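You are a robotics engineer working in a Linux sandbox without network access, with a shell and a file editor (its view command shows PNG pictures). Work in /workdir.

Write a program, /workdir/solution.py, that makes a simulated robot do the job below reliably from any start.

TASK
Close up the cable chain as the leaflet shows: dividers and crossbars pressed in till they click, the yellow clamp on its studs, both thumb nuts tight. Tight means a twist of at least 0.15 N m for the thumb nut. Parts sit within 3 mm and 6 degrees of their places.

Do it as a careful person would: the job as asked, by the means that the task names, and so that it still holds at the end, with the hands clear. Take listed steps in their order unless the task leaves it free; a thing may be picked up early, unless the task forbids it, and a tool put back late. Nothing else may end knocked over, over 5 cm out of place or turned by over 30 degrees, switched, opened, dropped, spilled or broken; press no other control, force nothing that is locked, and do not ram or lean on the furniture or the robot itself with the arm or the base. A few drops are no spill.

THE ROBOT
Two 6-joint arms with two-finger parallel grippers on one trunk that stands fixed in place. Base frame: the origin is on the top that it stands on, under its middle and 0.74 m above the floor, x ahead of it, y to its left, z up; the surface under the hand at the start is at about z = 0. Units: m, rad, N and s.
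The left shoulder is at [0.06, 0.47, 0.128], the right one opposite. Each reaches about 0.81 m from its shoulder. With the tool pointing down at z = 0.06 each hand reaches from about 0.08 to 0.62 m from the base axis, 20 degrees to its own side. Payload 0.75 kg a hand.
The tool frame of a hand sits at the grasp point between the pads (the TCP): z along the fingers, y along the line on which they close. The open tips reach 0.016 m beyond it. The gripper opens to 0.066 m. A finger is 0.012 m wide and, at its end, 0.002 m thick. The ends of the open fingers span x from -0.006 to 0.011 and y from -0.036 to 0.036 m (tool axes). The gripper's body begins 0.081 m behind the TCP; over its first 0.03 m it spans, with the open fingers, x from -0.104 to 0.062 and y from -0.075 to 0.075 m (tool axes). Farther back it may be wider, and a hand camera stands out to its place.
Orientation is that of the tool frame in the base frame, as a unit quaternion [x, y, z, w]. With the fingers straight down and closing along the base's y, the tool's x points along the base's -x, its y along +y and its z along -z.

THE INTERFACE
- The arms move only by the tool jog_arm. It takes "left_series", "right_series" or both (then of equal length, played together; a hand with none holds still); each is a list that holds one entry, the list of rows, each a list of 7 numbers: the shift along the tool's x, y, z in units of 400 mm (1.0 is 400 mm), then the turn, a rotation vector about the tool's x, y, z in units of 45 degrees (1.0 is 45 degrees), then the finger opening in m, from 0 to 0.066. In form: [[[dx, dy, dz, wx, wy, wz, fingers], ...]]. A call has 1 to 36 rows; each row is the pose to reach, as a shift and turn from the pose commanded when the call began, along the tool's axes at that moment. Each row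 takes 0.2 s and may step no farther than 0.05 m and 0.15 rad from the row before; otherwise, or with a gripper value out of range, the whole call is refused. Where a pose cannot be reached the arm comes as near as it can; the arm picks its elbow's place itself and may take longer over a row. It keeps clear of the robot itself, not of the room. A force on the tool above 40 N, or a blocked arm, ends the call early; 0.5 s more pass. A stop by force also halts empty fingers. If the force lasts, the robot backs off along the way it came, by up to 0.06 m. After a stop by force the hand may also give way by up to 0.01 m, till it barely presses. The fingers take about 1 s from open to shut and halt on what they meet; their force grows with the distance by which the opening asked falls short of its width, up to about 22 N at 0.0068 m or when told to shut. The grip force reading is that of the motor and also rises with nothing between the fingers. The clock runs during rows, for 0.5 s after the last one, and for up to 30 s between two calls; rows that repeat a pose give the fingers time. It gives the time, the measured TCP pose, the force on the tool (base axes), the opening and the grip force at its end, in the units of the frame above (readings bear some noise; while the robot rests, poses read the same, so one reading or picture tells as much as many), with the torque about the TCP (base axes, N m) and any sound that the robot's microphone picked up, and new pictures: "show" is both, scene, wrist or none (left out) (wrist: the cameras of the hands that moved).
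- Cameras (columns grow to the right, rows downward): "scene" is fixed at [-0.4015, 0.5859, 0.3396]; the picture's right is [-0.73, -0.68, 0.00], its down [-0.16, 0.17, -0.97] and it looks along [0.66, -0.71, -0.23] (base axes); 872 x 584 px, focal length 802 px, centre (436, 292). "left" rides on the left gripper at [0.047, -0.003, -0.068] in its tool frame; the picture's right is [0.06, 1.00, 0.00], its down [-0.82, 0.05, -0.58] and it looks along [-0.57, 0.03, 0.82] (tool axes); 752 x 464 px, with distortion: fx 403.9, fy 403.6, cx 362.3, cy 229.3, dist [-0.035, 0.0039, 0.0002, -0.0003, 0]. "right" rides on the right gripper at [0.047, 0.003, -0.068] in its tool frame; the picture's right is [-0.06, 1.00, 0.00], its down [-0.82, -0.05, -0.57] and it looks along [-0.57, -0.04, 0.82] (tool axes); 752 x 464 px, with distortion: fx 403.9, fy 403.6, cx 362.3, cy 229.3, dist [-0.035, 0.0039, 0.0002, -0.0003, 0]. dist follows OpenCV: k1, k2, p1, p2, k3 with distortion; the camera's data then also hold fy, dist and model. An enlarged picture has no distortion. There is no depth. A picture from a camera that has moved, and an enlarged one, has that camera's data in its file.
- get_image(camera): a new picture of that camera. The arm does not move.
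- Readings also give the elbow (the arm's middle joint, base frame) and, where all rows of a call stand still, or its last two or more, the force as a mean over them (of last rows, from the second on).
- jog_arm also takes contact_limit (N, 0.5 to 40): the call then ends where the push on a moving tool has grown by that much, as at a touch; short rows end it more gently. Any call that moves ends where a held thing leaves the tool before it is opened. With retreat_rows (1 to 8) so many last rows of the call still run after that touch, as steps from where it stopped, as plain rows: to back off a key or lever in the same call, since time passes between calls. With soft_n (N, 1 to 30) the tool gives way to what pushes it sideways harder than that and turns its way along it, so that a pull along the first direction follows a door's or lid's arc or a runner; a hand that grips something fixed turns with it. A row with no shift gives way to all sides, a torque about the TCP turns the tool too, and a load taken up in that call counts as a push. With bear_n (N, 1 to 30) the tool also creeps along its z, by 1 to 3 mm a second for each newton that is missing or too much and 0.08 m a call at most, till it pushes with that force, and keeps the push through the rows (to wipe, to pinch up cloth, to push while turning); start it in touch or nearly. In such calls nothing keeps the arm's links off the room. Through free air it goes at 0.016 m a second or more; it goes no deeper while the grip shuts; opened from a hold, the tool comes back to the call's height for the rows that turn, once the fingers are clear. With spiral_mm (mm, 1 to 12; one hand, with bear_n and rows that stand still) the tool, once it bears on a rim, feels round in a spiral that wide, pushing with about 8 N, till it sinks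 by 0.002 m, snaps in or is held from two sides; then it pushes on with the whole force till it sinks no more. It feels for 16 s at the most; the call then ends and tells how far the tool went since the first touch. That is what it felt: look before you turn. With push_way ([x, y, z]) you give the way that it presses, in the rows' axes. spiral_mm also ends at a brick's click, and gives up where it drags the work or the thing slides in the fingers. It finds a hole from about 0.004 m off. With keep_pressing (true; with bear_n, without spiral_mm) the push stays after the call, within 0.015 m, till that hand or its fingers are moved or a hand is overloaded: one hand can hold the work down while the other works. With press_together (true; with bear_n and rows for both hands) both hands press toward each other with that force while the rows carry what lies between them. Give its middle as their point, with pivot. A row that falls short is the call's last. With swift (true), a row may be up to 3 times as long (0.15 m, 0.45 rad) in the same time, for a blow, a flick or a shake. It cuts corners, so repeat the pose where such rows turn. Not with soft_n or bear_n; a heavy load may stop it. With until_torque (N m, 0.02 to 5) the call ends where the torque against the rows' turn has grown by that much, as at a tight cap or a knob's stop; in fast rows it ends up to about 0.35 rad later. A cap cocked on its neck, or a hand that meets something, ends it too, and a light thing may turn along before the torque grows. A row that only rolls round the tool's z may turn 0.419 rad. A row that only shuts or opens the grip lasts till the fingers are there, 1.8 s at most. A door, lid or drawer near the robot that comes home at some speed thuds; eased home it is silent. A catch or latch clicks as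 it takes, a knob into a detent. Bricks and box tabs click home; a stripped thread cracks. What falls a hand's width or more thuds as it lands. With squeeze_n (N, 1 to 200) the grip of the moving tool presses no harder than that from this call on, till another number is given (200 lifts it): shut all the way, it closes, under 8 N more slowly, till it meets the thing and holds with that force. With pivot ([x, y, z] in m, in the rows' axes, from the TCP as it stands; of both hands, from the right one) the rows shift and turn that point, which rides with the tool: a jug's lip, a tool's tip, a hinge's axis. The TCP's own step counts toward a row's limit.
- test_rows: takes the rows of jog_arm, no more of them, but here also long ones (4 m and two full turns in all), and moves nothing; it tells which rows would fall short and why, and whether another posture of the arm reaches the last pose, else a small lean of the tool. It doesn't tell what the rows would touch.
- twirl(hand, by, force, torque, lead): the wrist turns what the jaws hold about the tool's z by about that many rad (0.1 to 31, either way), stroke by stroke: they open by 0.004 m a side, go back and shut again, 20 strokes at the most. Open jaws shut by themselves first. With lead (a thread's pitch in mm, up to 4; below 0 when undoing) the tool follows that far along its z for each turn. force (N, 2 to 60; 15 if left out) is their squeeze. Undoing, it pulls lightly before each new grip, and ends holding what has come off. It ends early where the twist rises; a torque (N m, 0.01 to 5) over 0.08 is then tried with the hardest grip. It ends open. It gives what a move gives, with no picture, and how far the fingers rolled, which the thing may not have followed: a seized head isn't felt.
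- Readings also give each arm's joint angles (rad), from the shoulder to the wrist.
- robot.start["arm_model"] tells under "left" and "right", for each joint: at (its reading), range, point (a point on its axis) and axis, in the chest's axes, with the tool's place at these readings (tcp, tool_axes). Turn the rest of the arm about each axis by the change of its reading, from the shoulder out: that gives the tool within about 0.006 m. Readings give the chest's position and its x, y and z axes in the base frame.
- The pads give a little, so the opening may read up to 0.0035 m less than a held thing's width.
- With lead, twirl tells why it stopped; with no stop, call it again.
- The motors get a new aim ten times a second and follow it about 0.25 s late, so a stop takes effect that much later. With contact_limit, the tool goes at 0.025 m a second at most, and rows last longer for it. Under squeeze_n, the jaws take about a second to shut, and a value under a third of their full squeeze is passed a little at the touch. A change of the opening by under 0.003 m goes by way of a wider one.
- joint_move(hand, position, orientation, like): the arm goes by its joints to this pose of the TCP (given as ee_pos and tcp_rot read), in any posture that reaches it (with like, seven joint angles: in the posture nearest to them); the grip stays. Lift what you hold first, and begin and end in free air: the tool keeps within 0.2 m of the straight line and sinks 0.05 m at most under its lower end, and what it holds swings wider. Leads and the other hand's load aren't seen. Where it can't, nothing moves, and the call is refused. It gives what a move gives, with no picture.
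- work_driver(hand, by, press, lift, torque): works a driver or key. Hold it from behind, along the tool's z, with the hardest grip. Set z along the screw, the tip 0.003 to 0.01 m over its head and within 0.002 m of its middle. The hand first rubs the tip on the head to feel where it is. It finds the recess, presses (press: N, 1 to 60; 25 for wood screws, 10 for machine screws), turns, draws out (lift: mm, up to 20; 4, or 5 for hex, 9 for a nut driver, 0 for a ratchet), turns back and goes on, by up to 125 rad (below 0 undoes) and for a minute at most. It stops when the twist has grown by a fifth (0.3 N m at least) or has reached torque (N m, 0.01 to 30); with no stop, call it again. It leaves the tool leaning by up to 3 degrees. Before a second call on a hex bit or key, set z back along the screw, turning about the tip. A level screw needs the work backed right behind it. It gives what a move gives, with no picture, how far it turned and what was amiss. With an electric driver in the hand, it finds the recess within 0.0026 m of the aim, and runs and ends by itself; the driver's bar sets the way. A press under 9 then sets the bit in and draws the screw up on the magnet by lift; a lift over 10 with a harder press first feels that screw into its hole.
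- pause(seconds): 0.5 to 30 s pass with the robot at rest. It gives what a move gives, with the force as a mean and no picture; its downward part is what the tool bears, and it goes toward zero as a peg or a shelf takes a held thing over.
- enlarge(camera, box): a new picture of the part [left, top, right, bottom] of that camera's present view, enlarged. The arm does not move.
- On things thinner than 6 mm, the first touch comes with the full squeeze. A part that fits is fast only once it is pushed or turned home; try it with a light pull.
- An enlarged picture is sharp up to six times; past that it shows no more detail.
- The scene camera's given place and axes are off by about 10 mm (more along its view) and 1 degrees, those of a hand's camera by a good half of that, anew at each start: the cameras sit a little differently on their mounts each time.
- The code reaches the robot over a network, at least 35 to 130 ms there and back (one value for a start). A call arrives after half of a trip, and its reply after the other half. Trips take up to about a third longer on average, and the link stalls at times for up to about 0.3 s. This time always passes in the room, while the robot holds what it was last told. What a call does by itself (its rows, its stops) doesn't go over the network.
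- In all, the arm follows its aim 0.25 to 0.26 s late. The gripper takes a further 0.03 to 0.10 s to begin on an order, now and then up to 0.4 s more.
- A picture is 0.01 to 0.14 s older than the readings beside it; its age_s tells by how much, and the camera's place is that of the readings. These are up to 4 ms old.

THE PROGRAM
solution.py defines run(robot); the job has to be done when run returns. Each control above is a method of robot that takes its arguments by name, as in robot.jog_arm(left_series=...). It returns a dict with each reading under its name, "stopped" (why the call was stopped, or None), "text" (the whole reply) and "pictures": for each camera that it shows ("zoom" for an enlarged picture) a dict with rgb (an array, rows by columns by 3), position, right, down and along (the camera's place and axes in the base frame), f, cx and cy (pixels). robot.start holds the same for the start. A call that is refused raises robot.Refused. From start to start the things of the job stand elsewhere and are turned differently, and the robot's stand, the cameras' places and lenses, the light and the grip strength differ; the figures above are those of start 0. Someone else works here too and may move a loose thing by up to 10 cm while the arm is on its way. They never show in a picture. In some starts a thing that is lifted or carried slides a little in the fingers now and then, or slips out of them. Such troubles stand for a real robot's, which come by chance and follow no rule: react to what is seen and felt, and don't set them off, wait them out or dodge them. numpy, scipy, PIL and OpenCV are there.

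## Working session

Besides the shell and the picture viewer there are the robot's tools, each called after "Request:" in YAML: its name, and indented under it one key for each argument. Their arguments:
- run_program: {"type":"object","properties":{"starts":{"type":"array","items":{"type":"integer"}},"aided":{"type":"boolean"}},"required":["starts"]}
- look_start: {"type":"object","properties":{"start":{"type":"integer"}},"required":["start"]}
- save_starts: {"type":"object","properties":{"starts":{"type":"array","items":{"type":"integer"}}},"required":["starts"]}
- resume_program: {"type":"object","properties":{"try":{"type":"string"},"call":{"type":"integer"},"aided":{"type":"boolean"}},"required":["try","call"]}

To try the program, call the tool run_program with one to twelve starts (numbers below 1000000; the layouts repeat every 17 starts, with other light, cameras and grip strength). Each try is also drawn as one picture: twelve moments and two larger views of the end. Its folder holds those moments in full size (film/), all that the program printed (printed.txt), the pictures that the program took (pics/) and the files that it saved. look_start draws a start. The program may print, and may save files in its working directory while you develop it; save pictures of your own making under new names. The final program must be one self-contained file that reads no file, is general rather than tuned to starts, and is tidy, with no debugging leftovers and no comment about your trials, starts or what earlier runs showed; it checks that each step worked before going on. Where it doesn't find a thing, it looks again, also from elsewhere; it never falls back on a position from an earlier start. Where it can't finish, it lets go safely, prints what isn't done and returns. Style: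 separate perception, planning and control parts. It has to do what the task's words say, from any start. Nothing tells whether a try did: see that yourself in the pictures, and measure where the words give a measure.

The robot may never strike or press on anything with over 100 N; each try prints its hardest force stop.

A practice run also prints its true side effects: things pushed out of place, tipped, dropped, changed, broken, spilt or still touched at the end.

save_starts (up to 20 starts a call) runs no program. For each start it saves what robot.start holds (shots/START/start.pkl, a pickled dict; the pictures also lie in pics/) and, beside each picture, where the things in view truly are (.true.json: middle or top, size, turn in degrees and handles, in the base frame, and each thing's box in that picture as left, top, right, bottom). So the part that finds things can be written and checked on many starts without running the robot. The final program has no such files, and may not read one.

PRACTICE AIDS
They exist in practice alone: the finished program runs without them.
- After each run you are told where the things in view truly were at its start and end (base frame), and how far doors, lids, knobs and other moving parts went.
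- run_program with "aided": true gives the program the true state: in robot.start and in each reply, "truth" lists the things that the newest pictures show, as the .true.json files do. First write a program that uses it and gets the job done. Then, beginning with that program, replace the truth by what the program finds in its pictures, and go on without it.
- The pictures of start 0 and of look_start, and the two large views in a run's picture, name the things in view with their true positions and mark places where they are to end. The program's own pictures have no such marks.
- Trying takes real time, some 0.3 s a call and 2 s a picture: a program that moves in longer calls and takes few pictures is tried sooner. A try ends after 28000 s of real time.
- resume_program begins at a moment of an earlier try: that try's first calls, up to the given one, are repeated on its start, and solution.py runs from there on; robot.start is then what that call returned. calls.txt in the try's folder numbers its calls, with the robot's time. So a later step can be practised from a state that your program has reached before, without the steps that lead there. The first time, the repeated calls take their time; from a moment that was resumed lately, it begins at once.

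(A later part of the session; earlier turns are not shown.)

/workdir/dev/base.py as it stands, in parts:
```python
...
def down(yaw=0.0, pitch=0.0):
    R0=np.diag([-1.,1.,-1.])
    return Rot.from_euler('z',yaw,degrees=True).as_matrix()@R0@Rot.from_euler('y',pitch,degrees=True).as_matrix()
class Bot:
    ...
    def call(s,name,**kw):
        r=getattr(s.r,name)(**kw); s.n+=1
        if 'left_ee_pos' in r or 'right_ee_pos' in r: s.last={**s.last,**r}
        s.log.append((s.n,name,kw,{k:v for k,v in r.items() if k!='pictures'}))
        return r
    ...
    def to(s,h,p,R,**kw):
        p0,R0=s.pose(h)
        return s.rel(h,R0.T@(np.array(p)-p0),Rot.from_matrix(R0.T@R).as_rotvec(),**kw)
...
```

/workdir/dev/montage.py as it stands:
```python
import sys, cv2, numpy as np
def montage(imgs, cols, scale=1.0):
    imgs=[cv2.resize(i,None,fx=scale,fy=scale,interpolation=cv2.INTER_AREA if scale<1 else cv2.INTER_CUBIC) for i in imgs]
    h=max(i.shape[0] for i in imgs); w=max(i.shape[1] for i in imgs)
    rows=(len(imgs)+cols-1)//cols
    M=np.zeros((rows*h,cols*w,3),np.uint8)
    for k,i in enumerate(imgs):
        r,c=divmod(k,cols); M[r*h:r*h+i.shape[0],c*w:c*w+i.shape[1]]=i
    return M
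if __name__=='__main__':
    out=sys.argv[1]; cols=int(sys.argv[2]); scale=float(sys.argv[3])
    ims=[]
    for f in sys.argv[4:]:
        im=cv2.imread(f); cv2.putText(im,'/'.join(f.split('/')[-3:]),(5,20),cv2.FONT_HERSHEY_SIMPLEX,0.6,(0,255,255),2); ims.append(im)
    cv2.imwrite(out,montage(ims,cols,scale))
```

Request:
run_program:
  starts: [4]

```text
start 4: the program ran to its end; ended at 61 s after 48 calls; force stops 0; side effects: none; picture: runs/005_start4/film.png
truly, at the start (base frame, m): hose clamp middle [0.427, -0.059, 0.009], turned 0.0 degrees; hose divider middle [0.205, 0.135, 0.026], turned 0.0 degrees; hose divider middle [0.205, 0.091, 0.026], turned 0.0 degrees; hose divider middle [0.205, 0.047, 0.026], turned 0.0 degrees; hose divider middle [0.205, 0.003, 0.026], turned 0.0 degrees; hose divider middle [0.205, -0.041, 0.026], turned 0.0 degrees; hose divider middle [0.205, -0.085, 0.026], turned 0.0 degrees; crossbar middle [0.126, 0.343, 0.004], turned 11.0 degrees; crossbar middle [0.259, 0.356, 0.012], turned 0.0 degrees; crossbar middle [0.306, 0.356, 0.012], turned -2.0 degrees; crossbar middle [0.352, 0.358, 0.012], turned -1.0 degrees; crossbar middle [0.476, 0.34, 0.004], turned -10.0 degrees; thumb nut middle [0.292, -0.293, 0.008], turned -153.0 degrees; thumb nut middle [0.118, -0.039, 0.008], turned -16.0 degrees; cable chain leaflet middle [0.591, -0.024, 0.133], turned -90.0 degrees
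truly, at the end (base frame, m): hose clamp middle [0.427, -0.059, 0.009], turned 0.0 degrees; hose divider middle [0.205, 0.135, 0.026], turned 0.0 degrees; hose divider middle [0.205, 0.091, 0.026], turned 0.0 degrees; hose divider middle [0.205, 0.047, 0.026], turned 0.0 degrees; hose divider middle [0.205, 0.003, 0.026], turned 0.0 degrees; hose divider middle [0.205, -0.041, 0.026], turned 0.0 degrees; hose divider middle [0.205, -0.085, 0.026], turned 0.0 degrees; crossbar middle [0.126, 0.343, 0.004], turned 11.0 degrees; crossbar middle [0.259, 0.356, 0.012], turned 0.0 degrees; crossbar middle [0.306, 0.356, 0.012], turned -2.0 degrees; crossbar middle [0.352, 0.358, 0.012], turned -1.0 degrees; crossbar middle [0.476, 0.34, 0.004], turned -10.0 degrees; thumb nut middle [0.292, -0.293, 0.008], turned -153.0 degrees; thumb nut middle [0.118, -0.039, 0.008], turned -16.0 degrees; cable chain leaflet middle [0.591, -0.024, 0.133], turned -90.0 degrees
 1.616, 1.14]
25 left [0.2, 0.09, 0.075] (array([  1.5,   0. , -11.4]), array([1.8333, 0.6875, 0.3437])) (array([ 0.1,  0.6, -0.7]), array([0.1146, 0.    , 0.1146])) None [4.4, -8.9, -0.9] [1.216, 0.257, 0.0, 1.758, 0.0, 1.127, 1.218]
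28 left [0.205, 0.1, 0.09] (array([-2.3, -1.2,  0.9]), array([-0.3965, -0.116 , -0.0219])) (array([-0.3,  1.5,  1. ]), array([-0.0878,  0.0737, -0.3448])) None [0.9, -2.5, -3.2] [1.196, 0.209, 0.0, 1.766, 0.002, 1.168, -0.206]
31 left [0.3, 0.35, 0.25] (array([ 0.1,  1.8, -2.8]), array([-1.1458,  1.0313, -0.3438])) (array([0.4, 1. , 0. ]), array([-0.1146,  0.2292,  0.2292])) None [1.4, 0.2, -4.2] [0.456, -0.297, 0.0, 1.81, 0.005, 1.632, 0.459]
33 right [0.3, -0.2, 0.2] (array([-1.7, -4.8,  1.4]), array([-0.2292, -0.2292,  0.1146])) (array([0.9, 1.3, 0.3]), array([-0.2292, -0.2292,  0.1146])) None [-5.5, -6.7, -4.5] [0.848, 0.016, 0.0, 1.644, -0.005, 1.482, 0.846]
35 right [0.29, -0.2, 0.08] (array([3.2, 4.1, 4.7]), array([ 0.4181,  0.077 , -0.3917])) (array([-0.4, -1. , -2.5]), array([-0.2058, -0.0359, -0.1526])) None [1.5, 1.5, 4.1] [1.031, 0.009, 0.0, 2.135, -0.4, 0.859, 1.274]
38 right [0.35, -0.25, 0.09] (array([-4.1, -0.5, -2.2]), array([-0.    , -0.1621,  0.1621])) (array([ 0.1,  0.4, -0.2]), array([-0.081 , -0.081 ,  0.4049])) None [-7.4, -5.0, -2.0] [0.651, 0.115, 0.0, 1.902, -0.003, 1.122, -0.927]
40 right [0.35, -0.2, 0.12] (array([ 1.3, -2.6,  0. ]), array([-0.0257,  0.3612,  0.134 ])) (array([-0.4, -0.5,  0. ]), array([-0.0257,  0.3614,  0.0282])) None [-6.9, -7.3, -1.1] [0.749, 0.178, 0.0, 1.709, 0.003, 1.26, -0.038]
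42 right [0.35, -0.18, 0.12] (array([ 1. ,  1.2, -0.2]), array([ 0.062 , -0.1497, -0.0282])) (array([ 1. ,  1.4, -0.2]), array([ 0.1241, -0.2996, -0.4337])) None [1.0, -0.2, 2.1] [0.787, 0.222, 0.0, 1.648, -0.002, 1.269, 1.578]
44 right [0.35, -0.16, 0.1] (array([-1.7, -2.9,  0.2]), array([-0.5673,  0.4052,  0.1621])) (array([-0.2,  0.4,  0. ]), array([ 0.    , -0.1621, -0.1621])) None [-5.9, -8.3, -0.3] [0.82, 0.284, 0.0, 1.625, -0.002, 1.23, 2.393]
46 right [0.35, -0.16, 0.2] (array([  1.7,   3. , -16.3]), array([-1.1458,  1.1458, -0.3438])) (array([-0.7,  0.2, -0.5]), array([0.1146, 0.1146, 0.1146])) None [-1.2, 0.5, -5.4] [0.819, 0.222, 0.0, 1.375, 0.003, 1.543, 0.817]
48 right [0.28, -0.05, 0.25] (array([-2.3, -4.9, 16.4]), array([ 1.3749, -1.6041,  0.3437])) (array([-0.6,  1.3,  1.6]), array([-0.1146, -0.2292,  0.1146])) None [-7.9, -13.9, -9.0] [1.093, 0.457, 0.0, 0.841, -0.003, 1.843, 1.089]
```

```bash
cd /workdir; ls runs/005_start4/pics/*.png | xargs -n1 basename | tr '\n' ' '; python3 dev/montage.py pics/m1.png 2 1.0 runs/005_start4/pics/*zoom.png; cat runs/005_start4/pics/*zoom.json | head -c 600
```

```text
000_left.png 000_right.png 000_scene.png 003_left.png 006_left.png 007_zoom.png 009_left.png 010_zoom.png 011_zoom.png 014_left.png 016_left.png 019_left.png 021_left.png 024_left.png 025_zoom.png 027_left.png 029_left.png 031_zoom.png 033_left.png 034_zoom.png 037_left.png 039_right.png 042_right.png 043_zoom.png 045_right.png 048_right.png 050_right.png 053_right.png 055_right.png 058_right.png {"position": [0.3188, 0.1073, 0.1462], "right": [-0.0656, 0.9978, -0.0018], "down": [0.8191, 0.0548, 0.5711], "along": [0.57, 0.036, -0.8209], "f": 1556.8, "cx": 329.8, "cy": 897.0, "age_s": 0.07}{"position": [0.3535, 0.0775, 0.148], "right": [-0.9978, -0.0661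, 0.0012], "down": [-0.0535, 0.8181, 0.5726], "along": [-0.0388, 0.5713, -0.8199], "f": 1556.8, "cx": 447.4, "cy": 897.0, "age_s": 0.08}{"position": [0.3535, 0.0775, 0.148], "right": [-0.9978, -0.0661, 0.0012], "down": [-0.0535, 0.8181, 0.5726], "along": [-0.0388, 0.5713, -0.8199], "f": 1304.1, "cx": -220.6, "cy": 95.9, "age_s": 0.083}{"p
```

View /workdir/pics/m1.png

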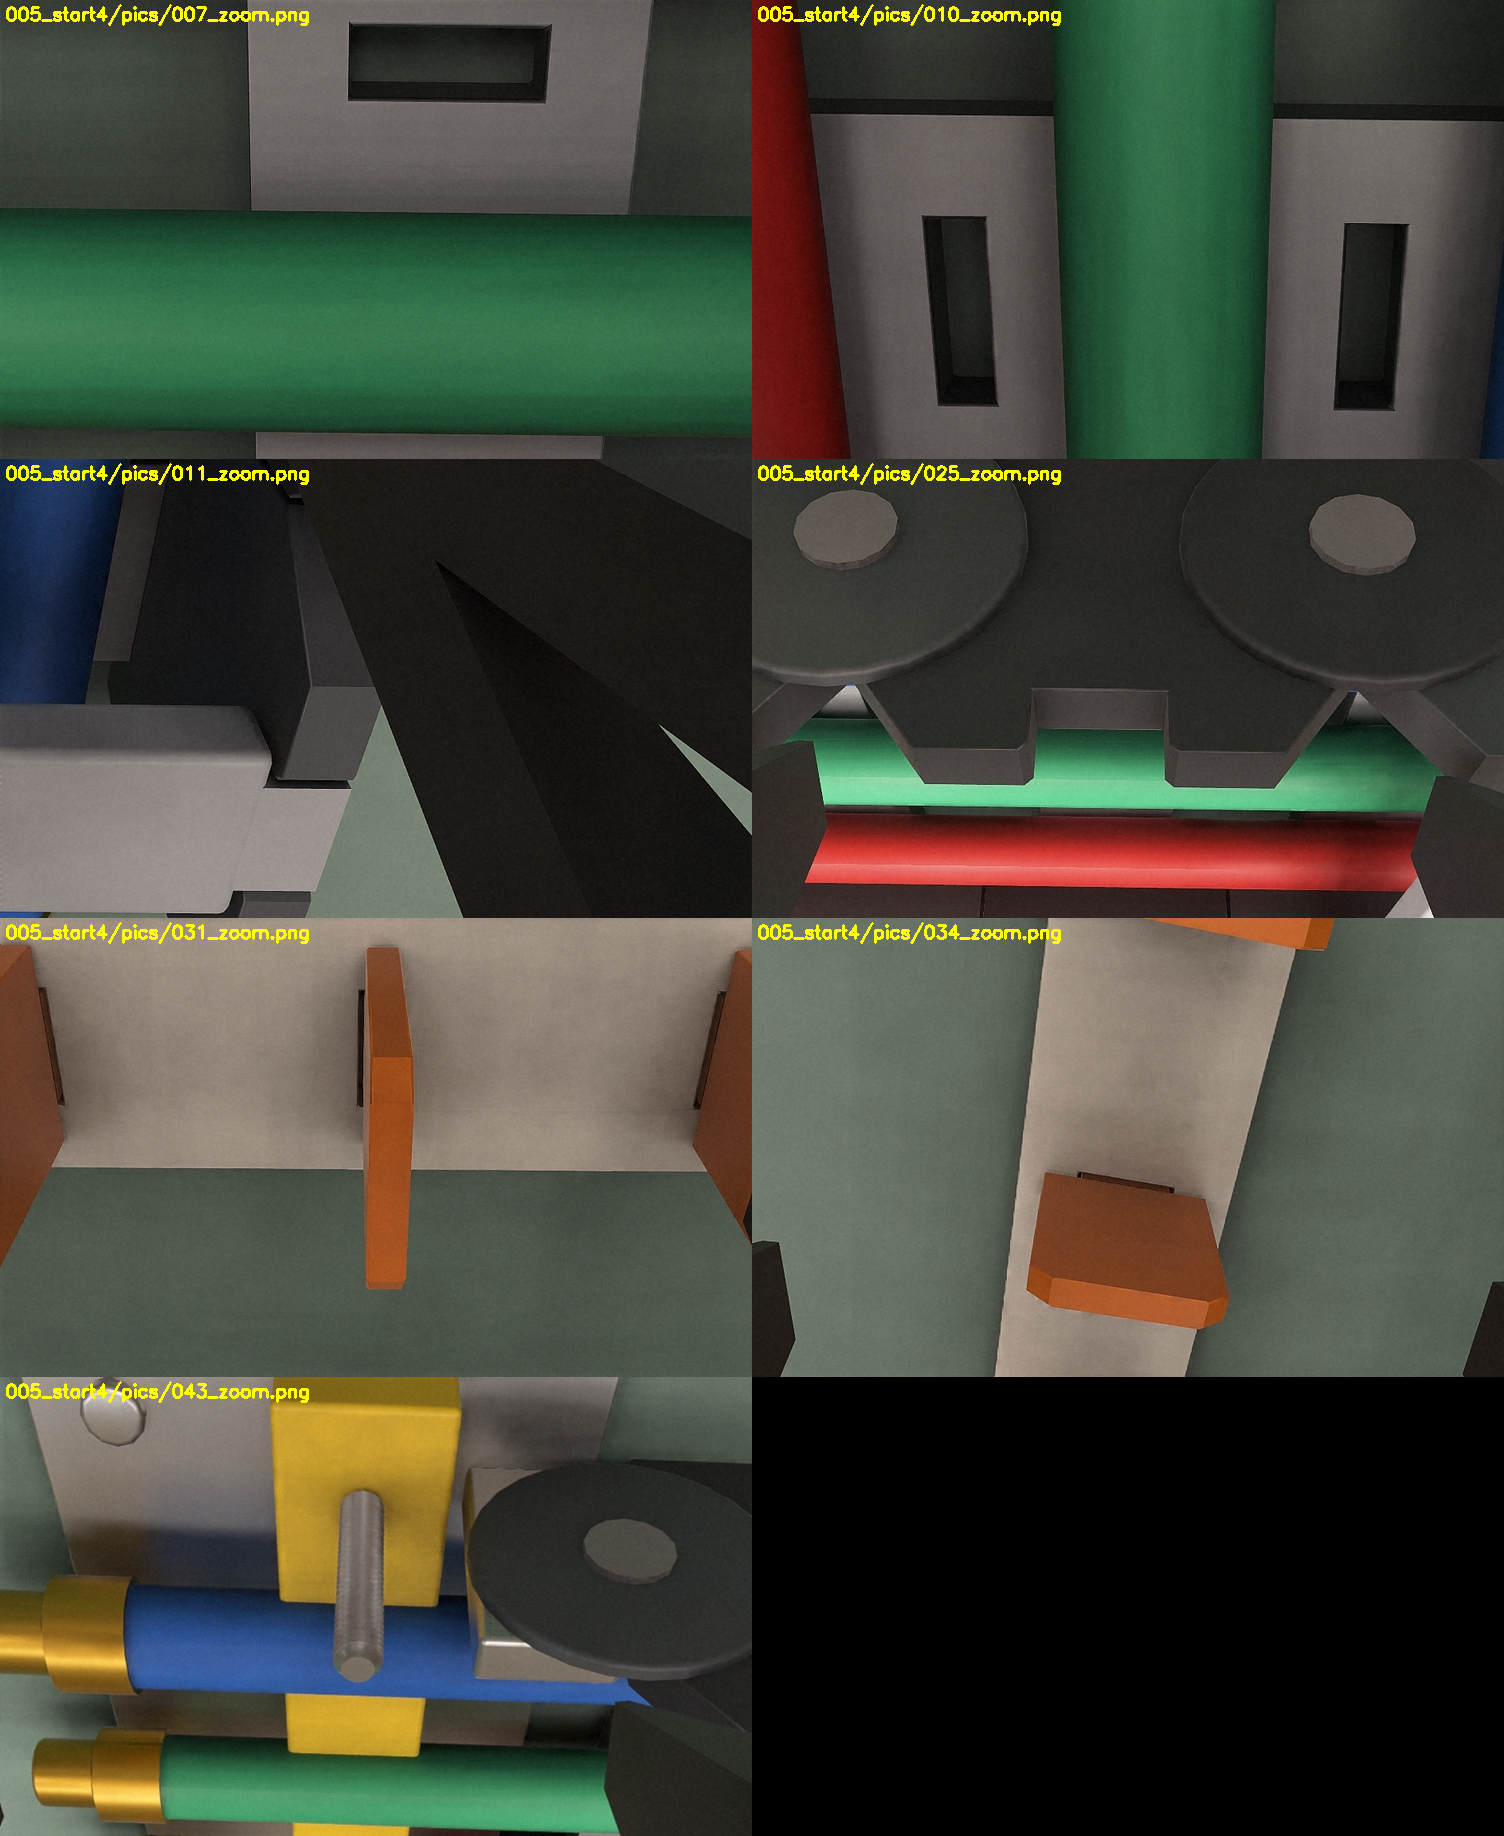

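```bash
cd /workdir; cat dev/base.py > solution.py; cat >> solution.py <<'EOF'
def run(robot):
    b=Bot(robot)
    cam=robot.start['pictures']['scene']
    T=robot.start['truth']
    T=T['things'] if isinstance(T,dict) else T
    div=np.mean([t['centre'] for t in T if 'divider' in t['name']],0)
    b.to('right',[0.3,-0.45,0.3],down(0)); b.to('left',[0.3,0.5,0.3],down(0))
    def z(p,size):
        d=np.array(p)-cam['position']; zz=d@cam['along']
        u=cam['cx']+cam['f']*(d@cam['right'])/zz; v=cam['cy']+cam['f']*(d@cam['down'])/zz
        w=cam['f']*size/zz/2; h=w*584/872
        try: b.call('enlarge',camera='scene',box=[int(max(0,u-w)),int(max(0,v-h)),int(min(872,u+w)),int(min(584,v+h))])
        except Exception as e: print(e)
    c=div+[0.145,-0.025,0]
    z(c,0.55); z(c+[0,0.12,0],0.27); z(c+[0,-0.15,0],0.27); z(div,0.35)
    for t in T:
        if 'clamp' in t['name']: z(t['centre'],0.22)
EOF
```

```text
(no output)
```

Request:
run_program:
  starts: [10,15]
  aided: true

```text
start 10: the program ran to its end; ended at 3 s after 7 calls; force stops 0; side effects: none; picture: runs/006_start10/film.png
truly, at the start (base frame, m): hose clamp middle [0.215, -0.337, 0.009], turned -164.0 degrees; hose divider middle [0.155, 0.035, 0.026], turned 0.0 degrees; hose divider middle [0.155, -0.009, 0.026], turned 0.0 degrees; hose divider middle [0.155, -0.053, 0.026], turned 0.0 degrees; hose divider middle [0.155, -0.097, 0.026], turned 0.0 degrees; hose divider middle [0.155, -0.141, 0.026], turned 0.0 degrees; hose divider middle [0.155, -0.185, 0.026], turned 0.0 degrees; crossbar middle [0.061, 0.249, 0.004], turned -12.0 degrees; crossbar middle [0.198, 0.258, 0.012], turned 0.0 degrees; crossbar middle [0.257, 0.254, 0.012], turned 2.0 degrees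; crossbar middle [0.301, 0.256, 0.012], turned -4.0 degrees; crossbar middle [0.48, 0.222, 0.004], turned -4.0 degrees; thumb nut middle [0.38, -0.091, 0.008], turned -8.0 degrees; thumb nut middle [0.335, -0.385, 0.008], turned -176.0 degrees; cable chain leaflet middle [0.541, -0.068, 0.133], turned -91.0 degrees
truly, at the end (base frame, m): hose clamp middle [0.215, -0.337, 0.009], turned -164.0 degrees; hose divider middle [0.155, 0.035, 0.026], turned 0.0 degrees; hose divider middle [0.155, -0.009, 0.026], turned 0.0 degrees; hose divider middle [0.155, -0.053, 0.026], turned 0.0 degrees; hose divider middle [0.155, -0.097, 0.026], turned 0.0 degrees; hose divider middle [0.155, -0.141, 0.026], turned 0.0 degrees; hose divider middle [0.155, -0.185, 0.026], turned 0.0 degrees; crossbar middle [0.061, 0.249, 0.004], turned -12.0 degrees; crossbar middle [0.198, 0.258, 0.012], turned 0.0 degrees; crossbar middle [0.257, 0.254, 0.012], turned 2.0 degrees; crossbar middle [0.301, 0.256, 0.012], turned -4.0 degrees; crossbar middle [0.48, 0.222, 0.004], turned -4.0 degrees; thumb nut middle [0.38, -0.091, 0.008], turned -8.0 degrees; thumb nut middle [0.335, -0.385, 0.008], turned -176.0 degrees

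start 15: the program ran to its end; ended at 7 s after 7 calls; force stops 0; side effects: none; picture: runs/006_start15/film.png
truly, at the start (base frame, m): hose clamp middle [0.21, -0.258, 0.009], turned -75.0 degrees; hose divider middle [0.255, 0.135, 0.026], turned 0.0 degrees; hose divider middle [0.255, 0.091, 0.026], turned 0.0 degrees; hose divider middle [0.255, 0.047, 0.026], turned 0.0 degrees; hose divider middle [0.255, 0.003, 0.026], turned 0.0 degrees; hose divider middle [0.255, -0.041, 0.026], turned 0.0 degrees; hose divider middle [0.255, -0.085, 0.026], turned 0.0 degrees; crossbar middle [0.244, 0.281, 0.009], turned 10.0 degrees; crossbar middle [0.298, 0.358, 0.012], turned 0.0 degrees; crossbar middle [0.35, 0.352, 0.012], turned 1.0 degrees; crossbar middle [0.402, 0.358, 0.012], turned -1.0 degrees; crossbar middle [0.576, 0.316, 0.004], turned -12.0 degrees; thumb nut middle [0.319, -0.004, 0.008], turned 50.0 degrees; thumb nut middle [0.456, -0.356, 0.008], turned 102.0 degrees; cable chain leaflet middle [0.62, 0.016, 0.133], turned -91.0 degrees
truly, at the end (base frame, m): hose clamp middle [0.21, -0.258, 0.009], turned -75.0 degrees; hose divider middle [0.255, 0.135, 0.026], turned 0.0 degrees; hose divider middle [0.255, 0.091, 0.026], turned 0.0 degrees; hose divider middle [0.255, 0.047, 0.026], turned 0.0 degrees; hose divider middle [0.255, 0.003, 0.026], turned 0.0 degrees; hose divider middle [0.255, -0.041, 0.026], turned 0.0 degrees; hose divider middle [0.255, -0.085, 0.026], turned 0.0 degrees; crossbar middle [0.244, 0.281, 0.009], turned 10.0 degrees; crossbar middle [0.298, 0.358, 0.012], turned 0.0 degrees; crossbar middle [0.35, 0.352, 0.012], turned 1.0 degrees; crossbar middle [0.402, 0.358, 0.012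], turned -1.0 degrees; crossbar middle [0.576, 0.316, 0.004], turned -12.0 degrees; thumb nut middle [0.319, -0.004, 0.008], turned 50.0 degrees; thumb nut middle [0.456, -0.356, 0.008], turned 102.0 degrees
```

```bash
cd /workdir; ls runs/006_start1*/pics/*.png | tr '\n' ' '; python3 dev/montage.py pics/m1.png 2 1.0 $(ls runs/006_start10/pics/*zoom.png | head -4) $(ls runs/006_start15/pics/*zoom.png | sed -n '3p;5p')
```

```text
runs/006_start10/pics/000_left.png runs/006_start10/pics/000_right.png runs/006_start10/pics/000_scene.png runs/006_start10/pics/003_zoom.png runs/006_start10/pics/004_zoom.png runs/006_start10/pics/005_zoom.png runs/006_start10/pics/006_zoom.png runs/006_start10/pics/007_zoom.png runs/006_start15/pics/000_left.png runs/006_start15/pics/000_right.png runs/006_start15/pics/000_scene.png runs/006_start15/pics/004_zoom.png runs/006_start15/pics/005_zoom.png runs/006_start15/pics/006_zoom.png runs/006_start15/pics/007_zoom.png runs/006_start15/pics/008_zoom.png 
```

View /workdir/pics/m1.png

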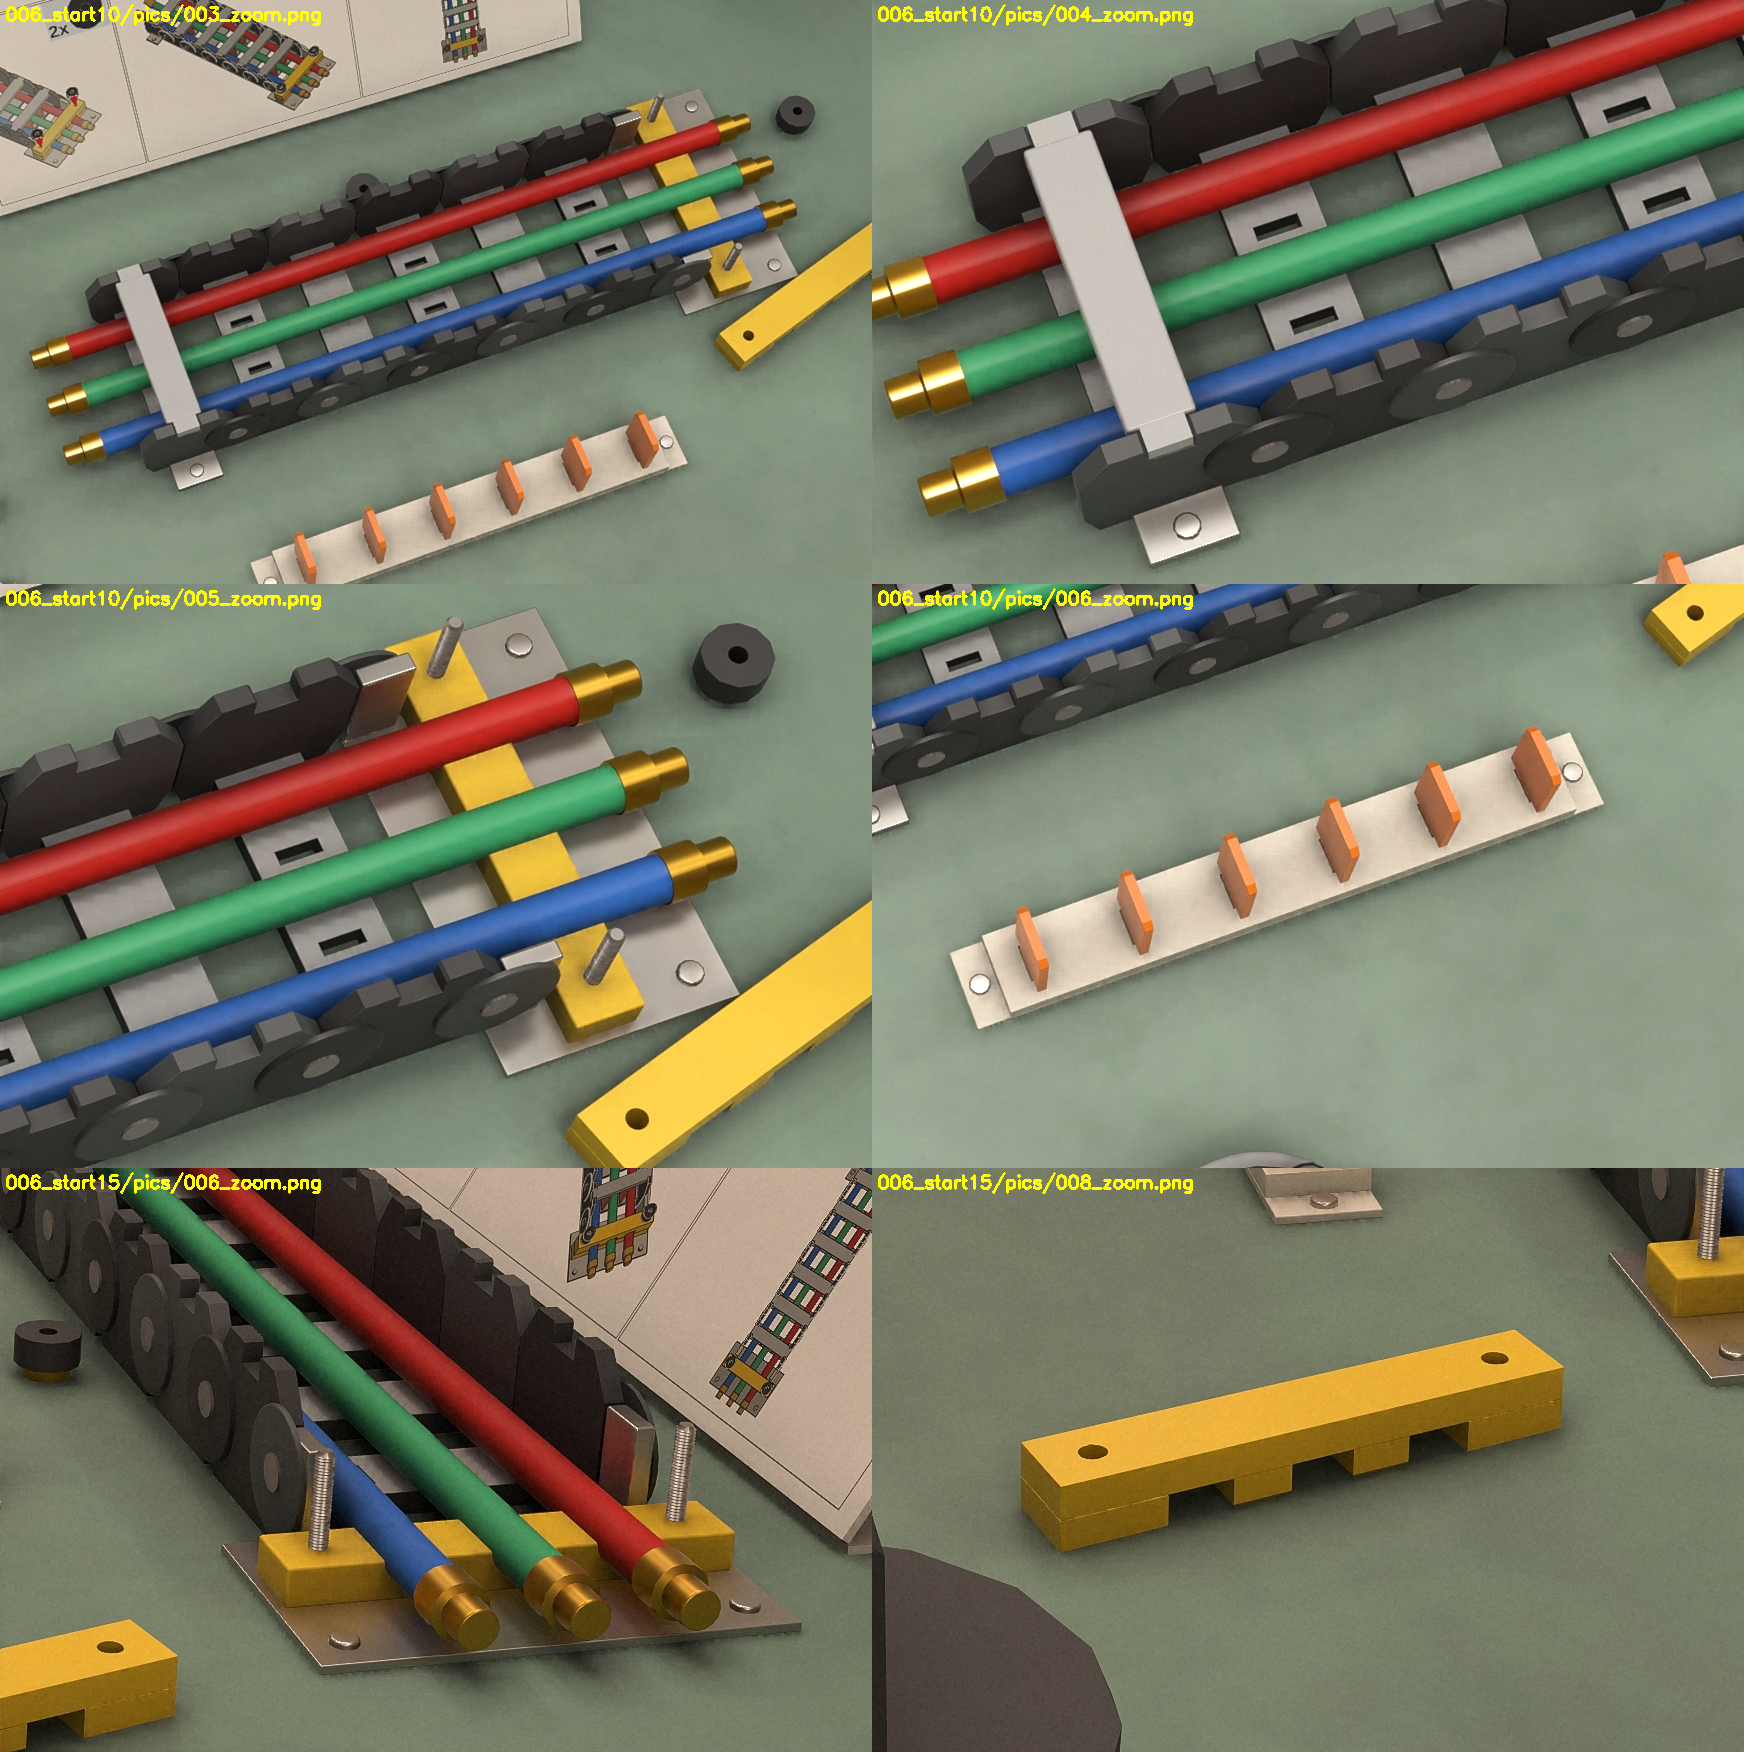

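```bash
cd /workdir; cat > dev/bp.py <<'EOF'
import json, numpy as np
np.set_printoptions(precision=1,suppress=True,linewidth=200)
def cam(f): return json.load(open(f))
def ray(c,u,v): return np.array(c['along'])+np.array(c['right'])*(u-c['cx'])/c['f']+np.array(c['down'])*(v-c['cy'])/c['f']
def bp(c,u,v,z,ax=2):
    d=ray(c,u,v); p=np.array(c['position']); return (p+d*(z/1000-p[ax])/d[ax])*1000
c3,c4,c5,c6=[cam(f'runs/006_start10/pics/00{k}_zoom.json') for k in (3,4,5,6)]
d=np.array([bp(c6,u-872,v-584,48) for u,v in [(1033,935),(1138,898),(1240,862),(1341,826),(1443,790),(1544,755)]])
print(d)
off=d.mean(0)-np.array([-145,25,48]); off[2]=0
def P(n,c,pts,z,o=(0,0)):
    print(n,[ (bp(c,u-o[0],v-o[1],z)-off).round(1).tolist()[:2] for u,v in pts])
P('rack top',c6,[(983,935),(1010,1012),(1578,806),(1546,738)],12,(872,584))
P('rack base',c6,[(951,953),(978,1027),(1603,803),(1570,733)],3,(872,584))
P('slots',c3,[(243,320),(259,366),(415,261),(434,306),(584,205),(606,249)],10)
P('slot1',c4,[(1252,228),(1257,242),(1302,227),(1297,213)],10,(872,0))
P('bar1',c4,[(1222,208),(1247,276),(1335,248),(1310,179)],10,(872,0))
P('cross',c4,[(1026,152),(1130,432),(1195,411),(1090,131),(1028,124),(1070,111),(1150,448),(1193,434)],54,(872,0))
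P('hoses+',c4,[(933,280),(963,375),(1000,468),(890,398),(925,493)],20,(872,0))
P('hoses-',c5,[(575,702),(620,788),(668,877),(640,676),(688,765),(735,854)],20,(0,584))
P('studbase',c5,[(436,672),(592,978)],18,(0,584))
P('ybase',c5,[(437,632),(387,648),(580,1024),(644,1002)],18,(0,584))
P('plate',c5,[(533,608),(739,991),(507,1075)],2,(0,584))
P('tab',c4,[(1134,517),(1152,564),(1239,536),(1222,491),(1187,525)],3,(872,0))
P('brk',c5,[(358,675),(408,655),(415,668),(365,688),(502,958),(556,941),(562,955)],44,(0,584))
P('pins',c3,[(237,433),(329,401),(419,370),(509,340),(597,309),(685,279)],27)
s5=cam('runs/003_start4/pics/005_zoom.json'); s6=cam('runs/003_start4/pics/006_zoom.json')
d=np.array([bp(s5,u,v,205,0) for u,v in [(90,199),(183,228),(283,259),(388,292),(501,326),(622,364)]]); print(d)
off=d.mean(0)-np.array([-145,25,48]); print(off)
def Q(n,c,pts,x,o=(0,0)):
    print(n,[ (bp(c,u-o[0],v-o[1],x+off[0],0)-off).round(1).tolist()[1:] for u,v in pts])
Q('plate',s5,[(405,175),(421,158),(442,162),(443,182),(479,190),(481,176),(506,181),(524,212)],-57)
Q('pin',s5,[(264,197),(390,233),(526,273),(674,317),(835,363),(525,212),(527,337)],-60)
Q('stud',s6,[(1251,252),(1249,373)],-58,(872,0))
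Q('stud',s6,[(1472,132),(1467,241)],58,(872,0))
Q('ybase',s6,[(1174,380),(1174,425),(1262,402),(1260,449)],-72,(872,0))
Q('hose end',s6,[(1517,406),(1413,342),(1411,407)],-33,(872,0))
Q('brk',s6,[(1341,137),(1402,150),(1399,229)],50,(872,0))
EOF
python3 dev/bp.py
```

```text
[[ 165.5   40.1   48. ]
 [ 165.3   -3.8   48. ]
 [ 165.   -47.    48. ]
 [ 165.   -90.2   48. ]
 [ 164.7 -134.3   48. ]
 [ 164.3 -178.2   48. ]]
rack top [[-127.8, 148.6], [-161.4, 149.5], [-161.3, -100.2], [-129.5, -100.5]]
rack base [[-127.9, 162.5], [-160.5, 162.9], [-161.5, -113.6], [-128.5, -113.9]]
slots [[22.4, 113.0], [-10.9, 114.4], [22.9, -5.5], [-10.9, -4.9], [22.1, -124.7], [-12.2, -124.9]]
slot1 [[24.1, 121.8], [19.0, 121.9], [18.9, 106.8], [24.0, 106.6]]
bar1 [[33.9, 128.4], [9.1, 128.9], [8.4, 99.5], [33.7, 98.7]]
cross [[53.6, 183.8], [-44.0, 183.8], [-44.4, 163.5], [53.5, 163.1], [62.4, 180.2], [62.1, 166.7], [-50.9, 179.9], [-51.1, 166.5]]
hoses+ [[37.8, 222.5], [4.3, 223.6], [-28.7, 222.5], [4.8, 247.1], [-28.5, 246.5]]
hoses- [[35.2, -225.9], [2.2, -225.7], [-31.5, -225.9], [36.6, -249.6], [2.2, -249.6], [-31.5, -249.2]]
studbase [[61.6, -189.8], [-54.1, -189.1]]
ybase [[74.9, -196.3], [75.1, -178.7], [-67.0, -178.8], [-67.1, -200.6]]
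plate [[79.8, -236.8], [-68.7, -237.4], [-69.5, -156.5]]
tab [[-52.1, 188.2], [-68.4, 188.0], [-69.2, 159.8], [-53.5, 159.8], [-60.2, 173.7]]
brk [[57.1, -155.2], [58.2, -172.9], [53.2, -173.0], [52.1, -155.4], [-47.6, -155.3], [-48.1, -173.2], [-53.0, -172.8]]
pins [[-54.4, 144.6], [-54.3, 84.3], [-54.5, 24.6], [-55.3, -35.8], [-55.0, -96.0], [-55.4, -156.9]]
[[205.  138.6  34.2]
 [205.   94.6  34.7]
 [205.   50.1  35.3]
 [205.    6.2  35.8]
 [205.  -38.   36.7]
 [205.  -82.1  37.2]]
[350.    3.2 -12.3]
plate [[78.1, 46.4], [70.9, 53.8], [61.5, 54.5], [61.1, 47.8], [45.3, 48.6], [44.5, 53.5], [33.7, 54.2], [26.0, 45.6]]
pin [[142.0, 24.8], [82.1, 25.9], [22.4, 26.7], [-37.5, 27.3], [-97.3, 28.4], [23.0, 47.0], [21.7, 5.2]]
stud [[-190.9, 50.8], [-192.1, 20.5]]
stud [[-189.0, 49.7], [-189.6, 19.7]]
ybase [[-180.1, 19.7], [-180.7, 8.4], [-203.5, 21.2], [-203.7, 9.5]]
hose end [[-247.8, 21.0], [-220.9, 29.0], [-221.5, 12.7]]
brk [[-156.1, 42.3], [-173.7, 43.1], [-174.3, 21.2]]
```

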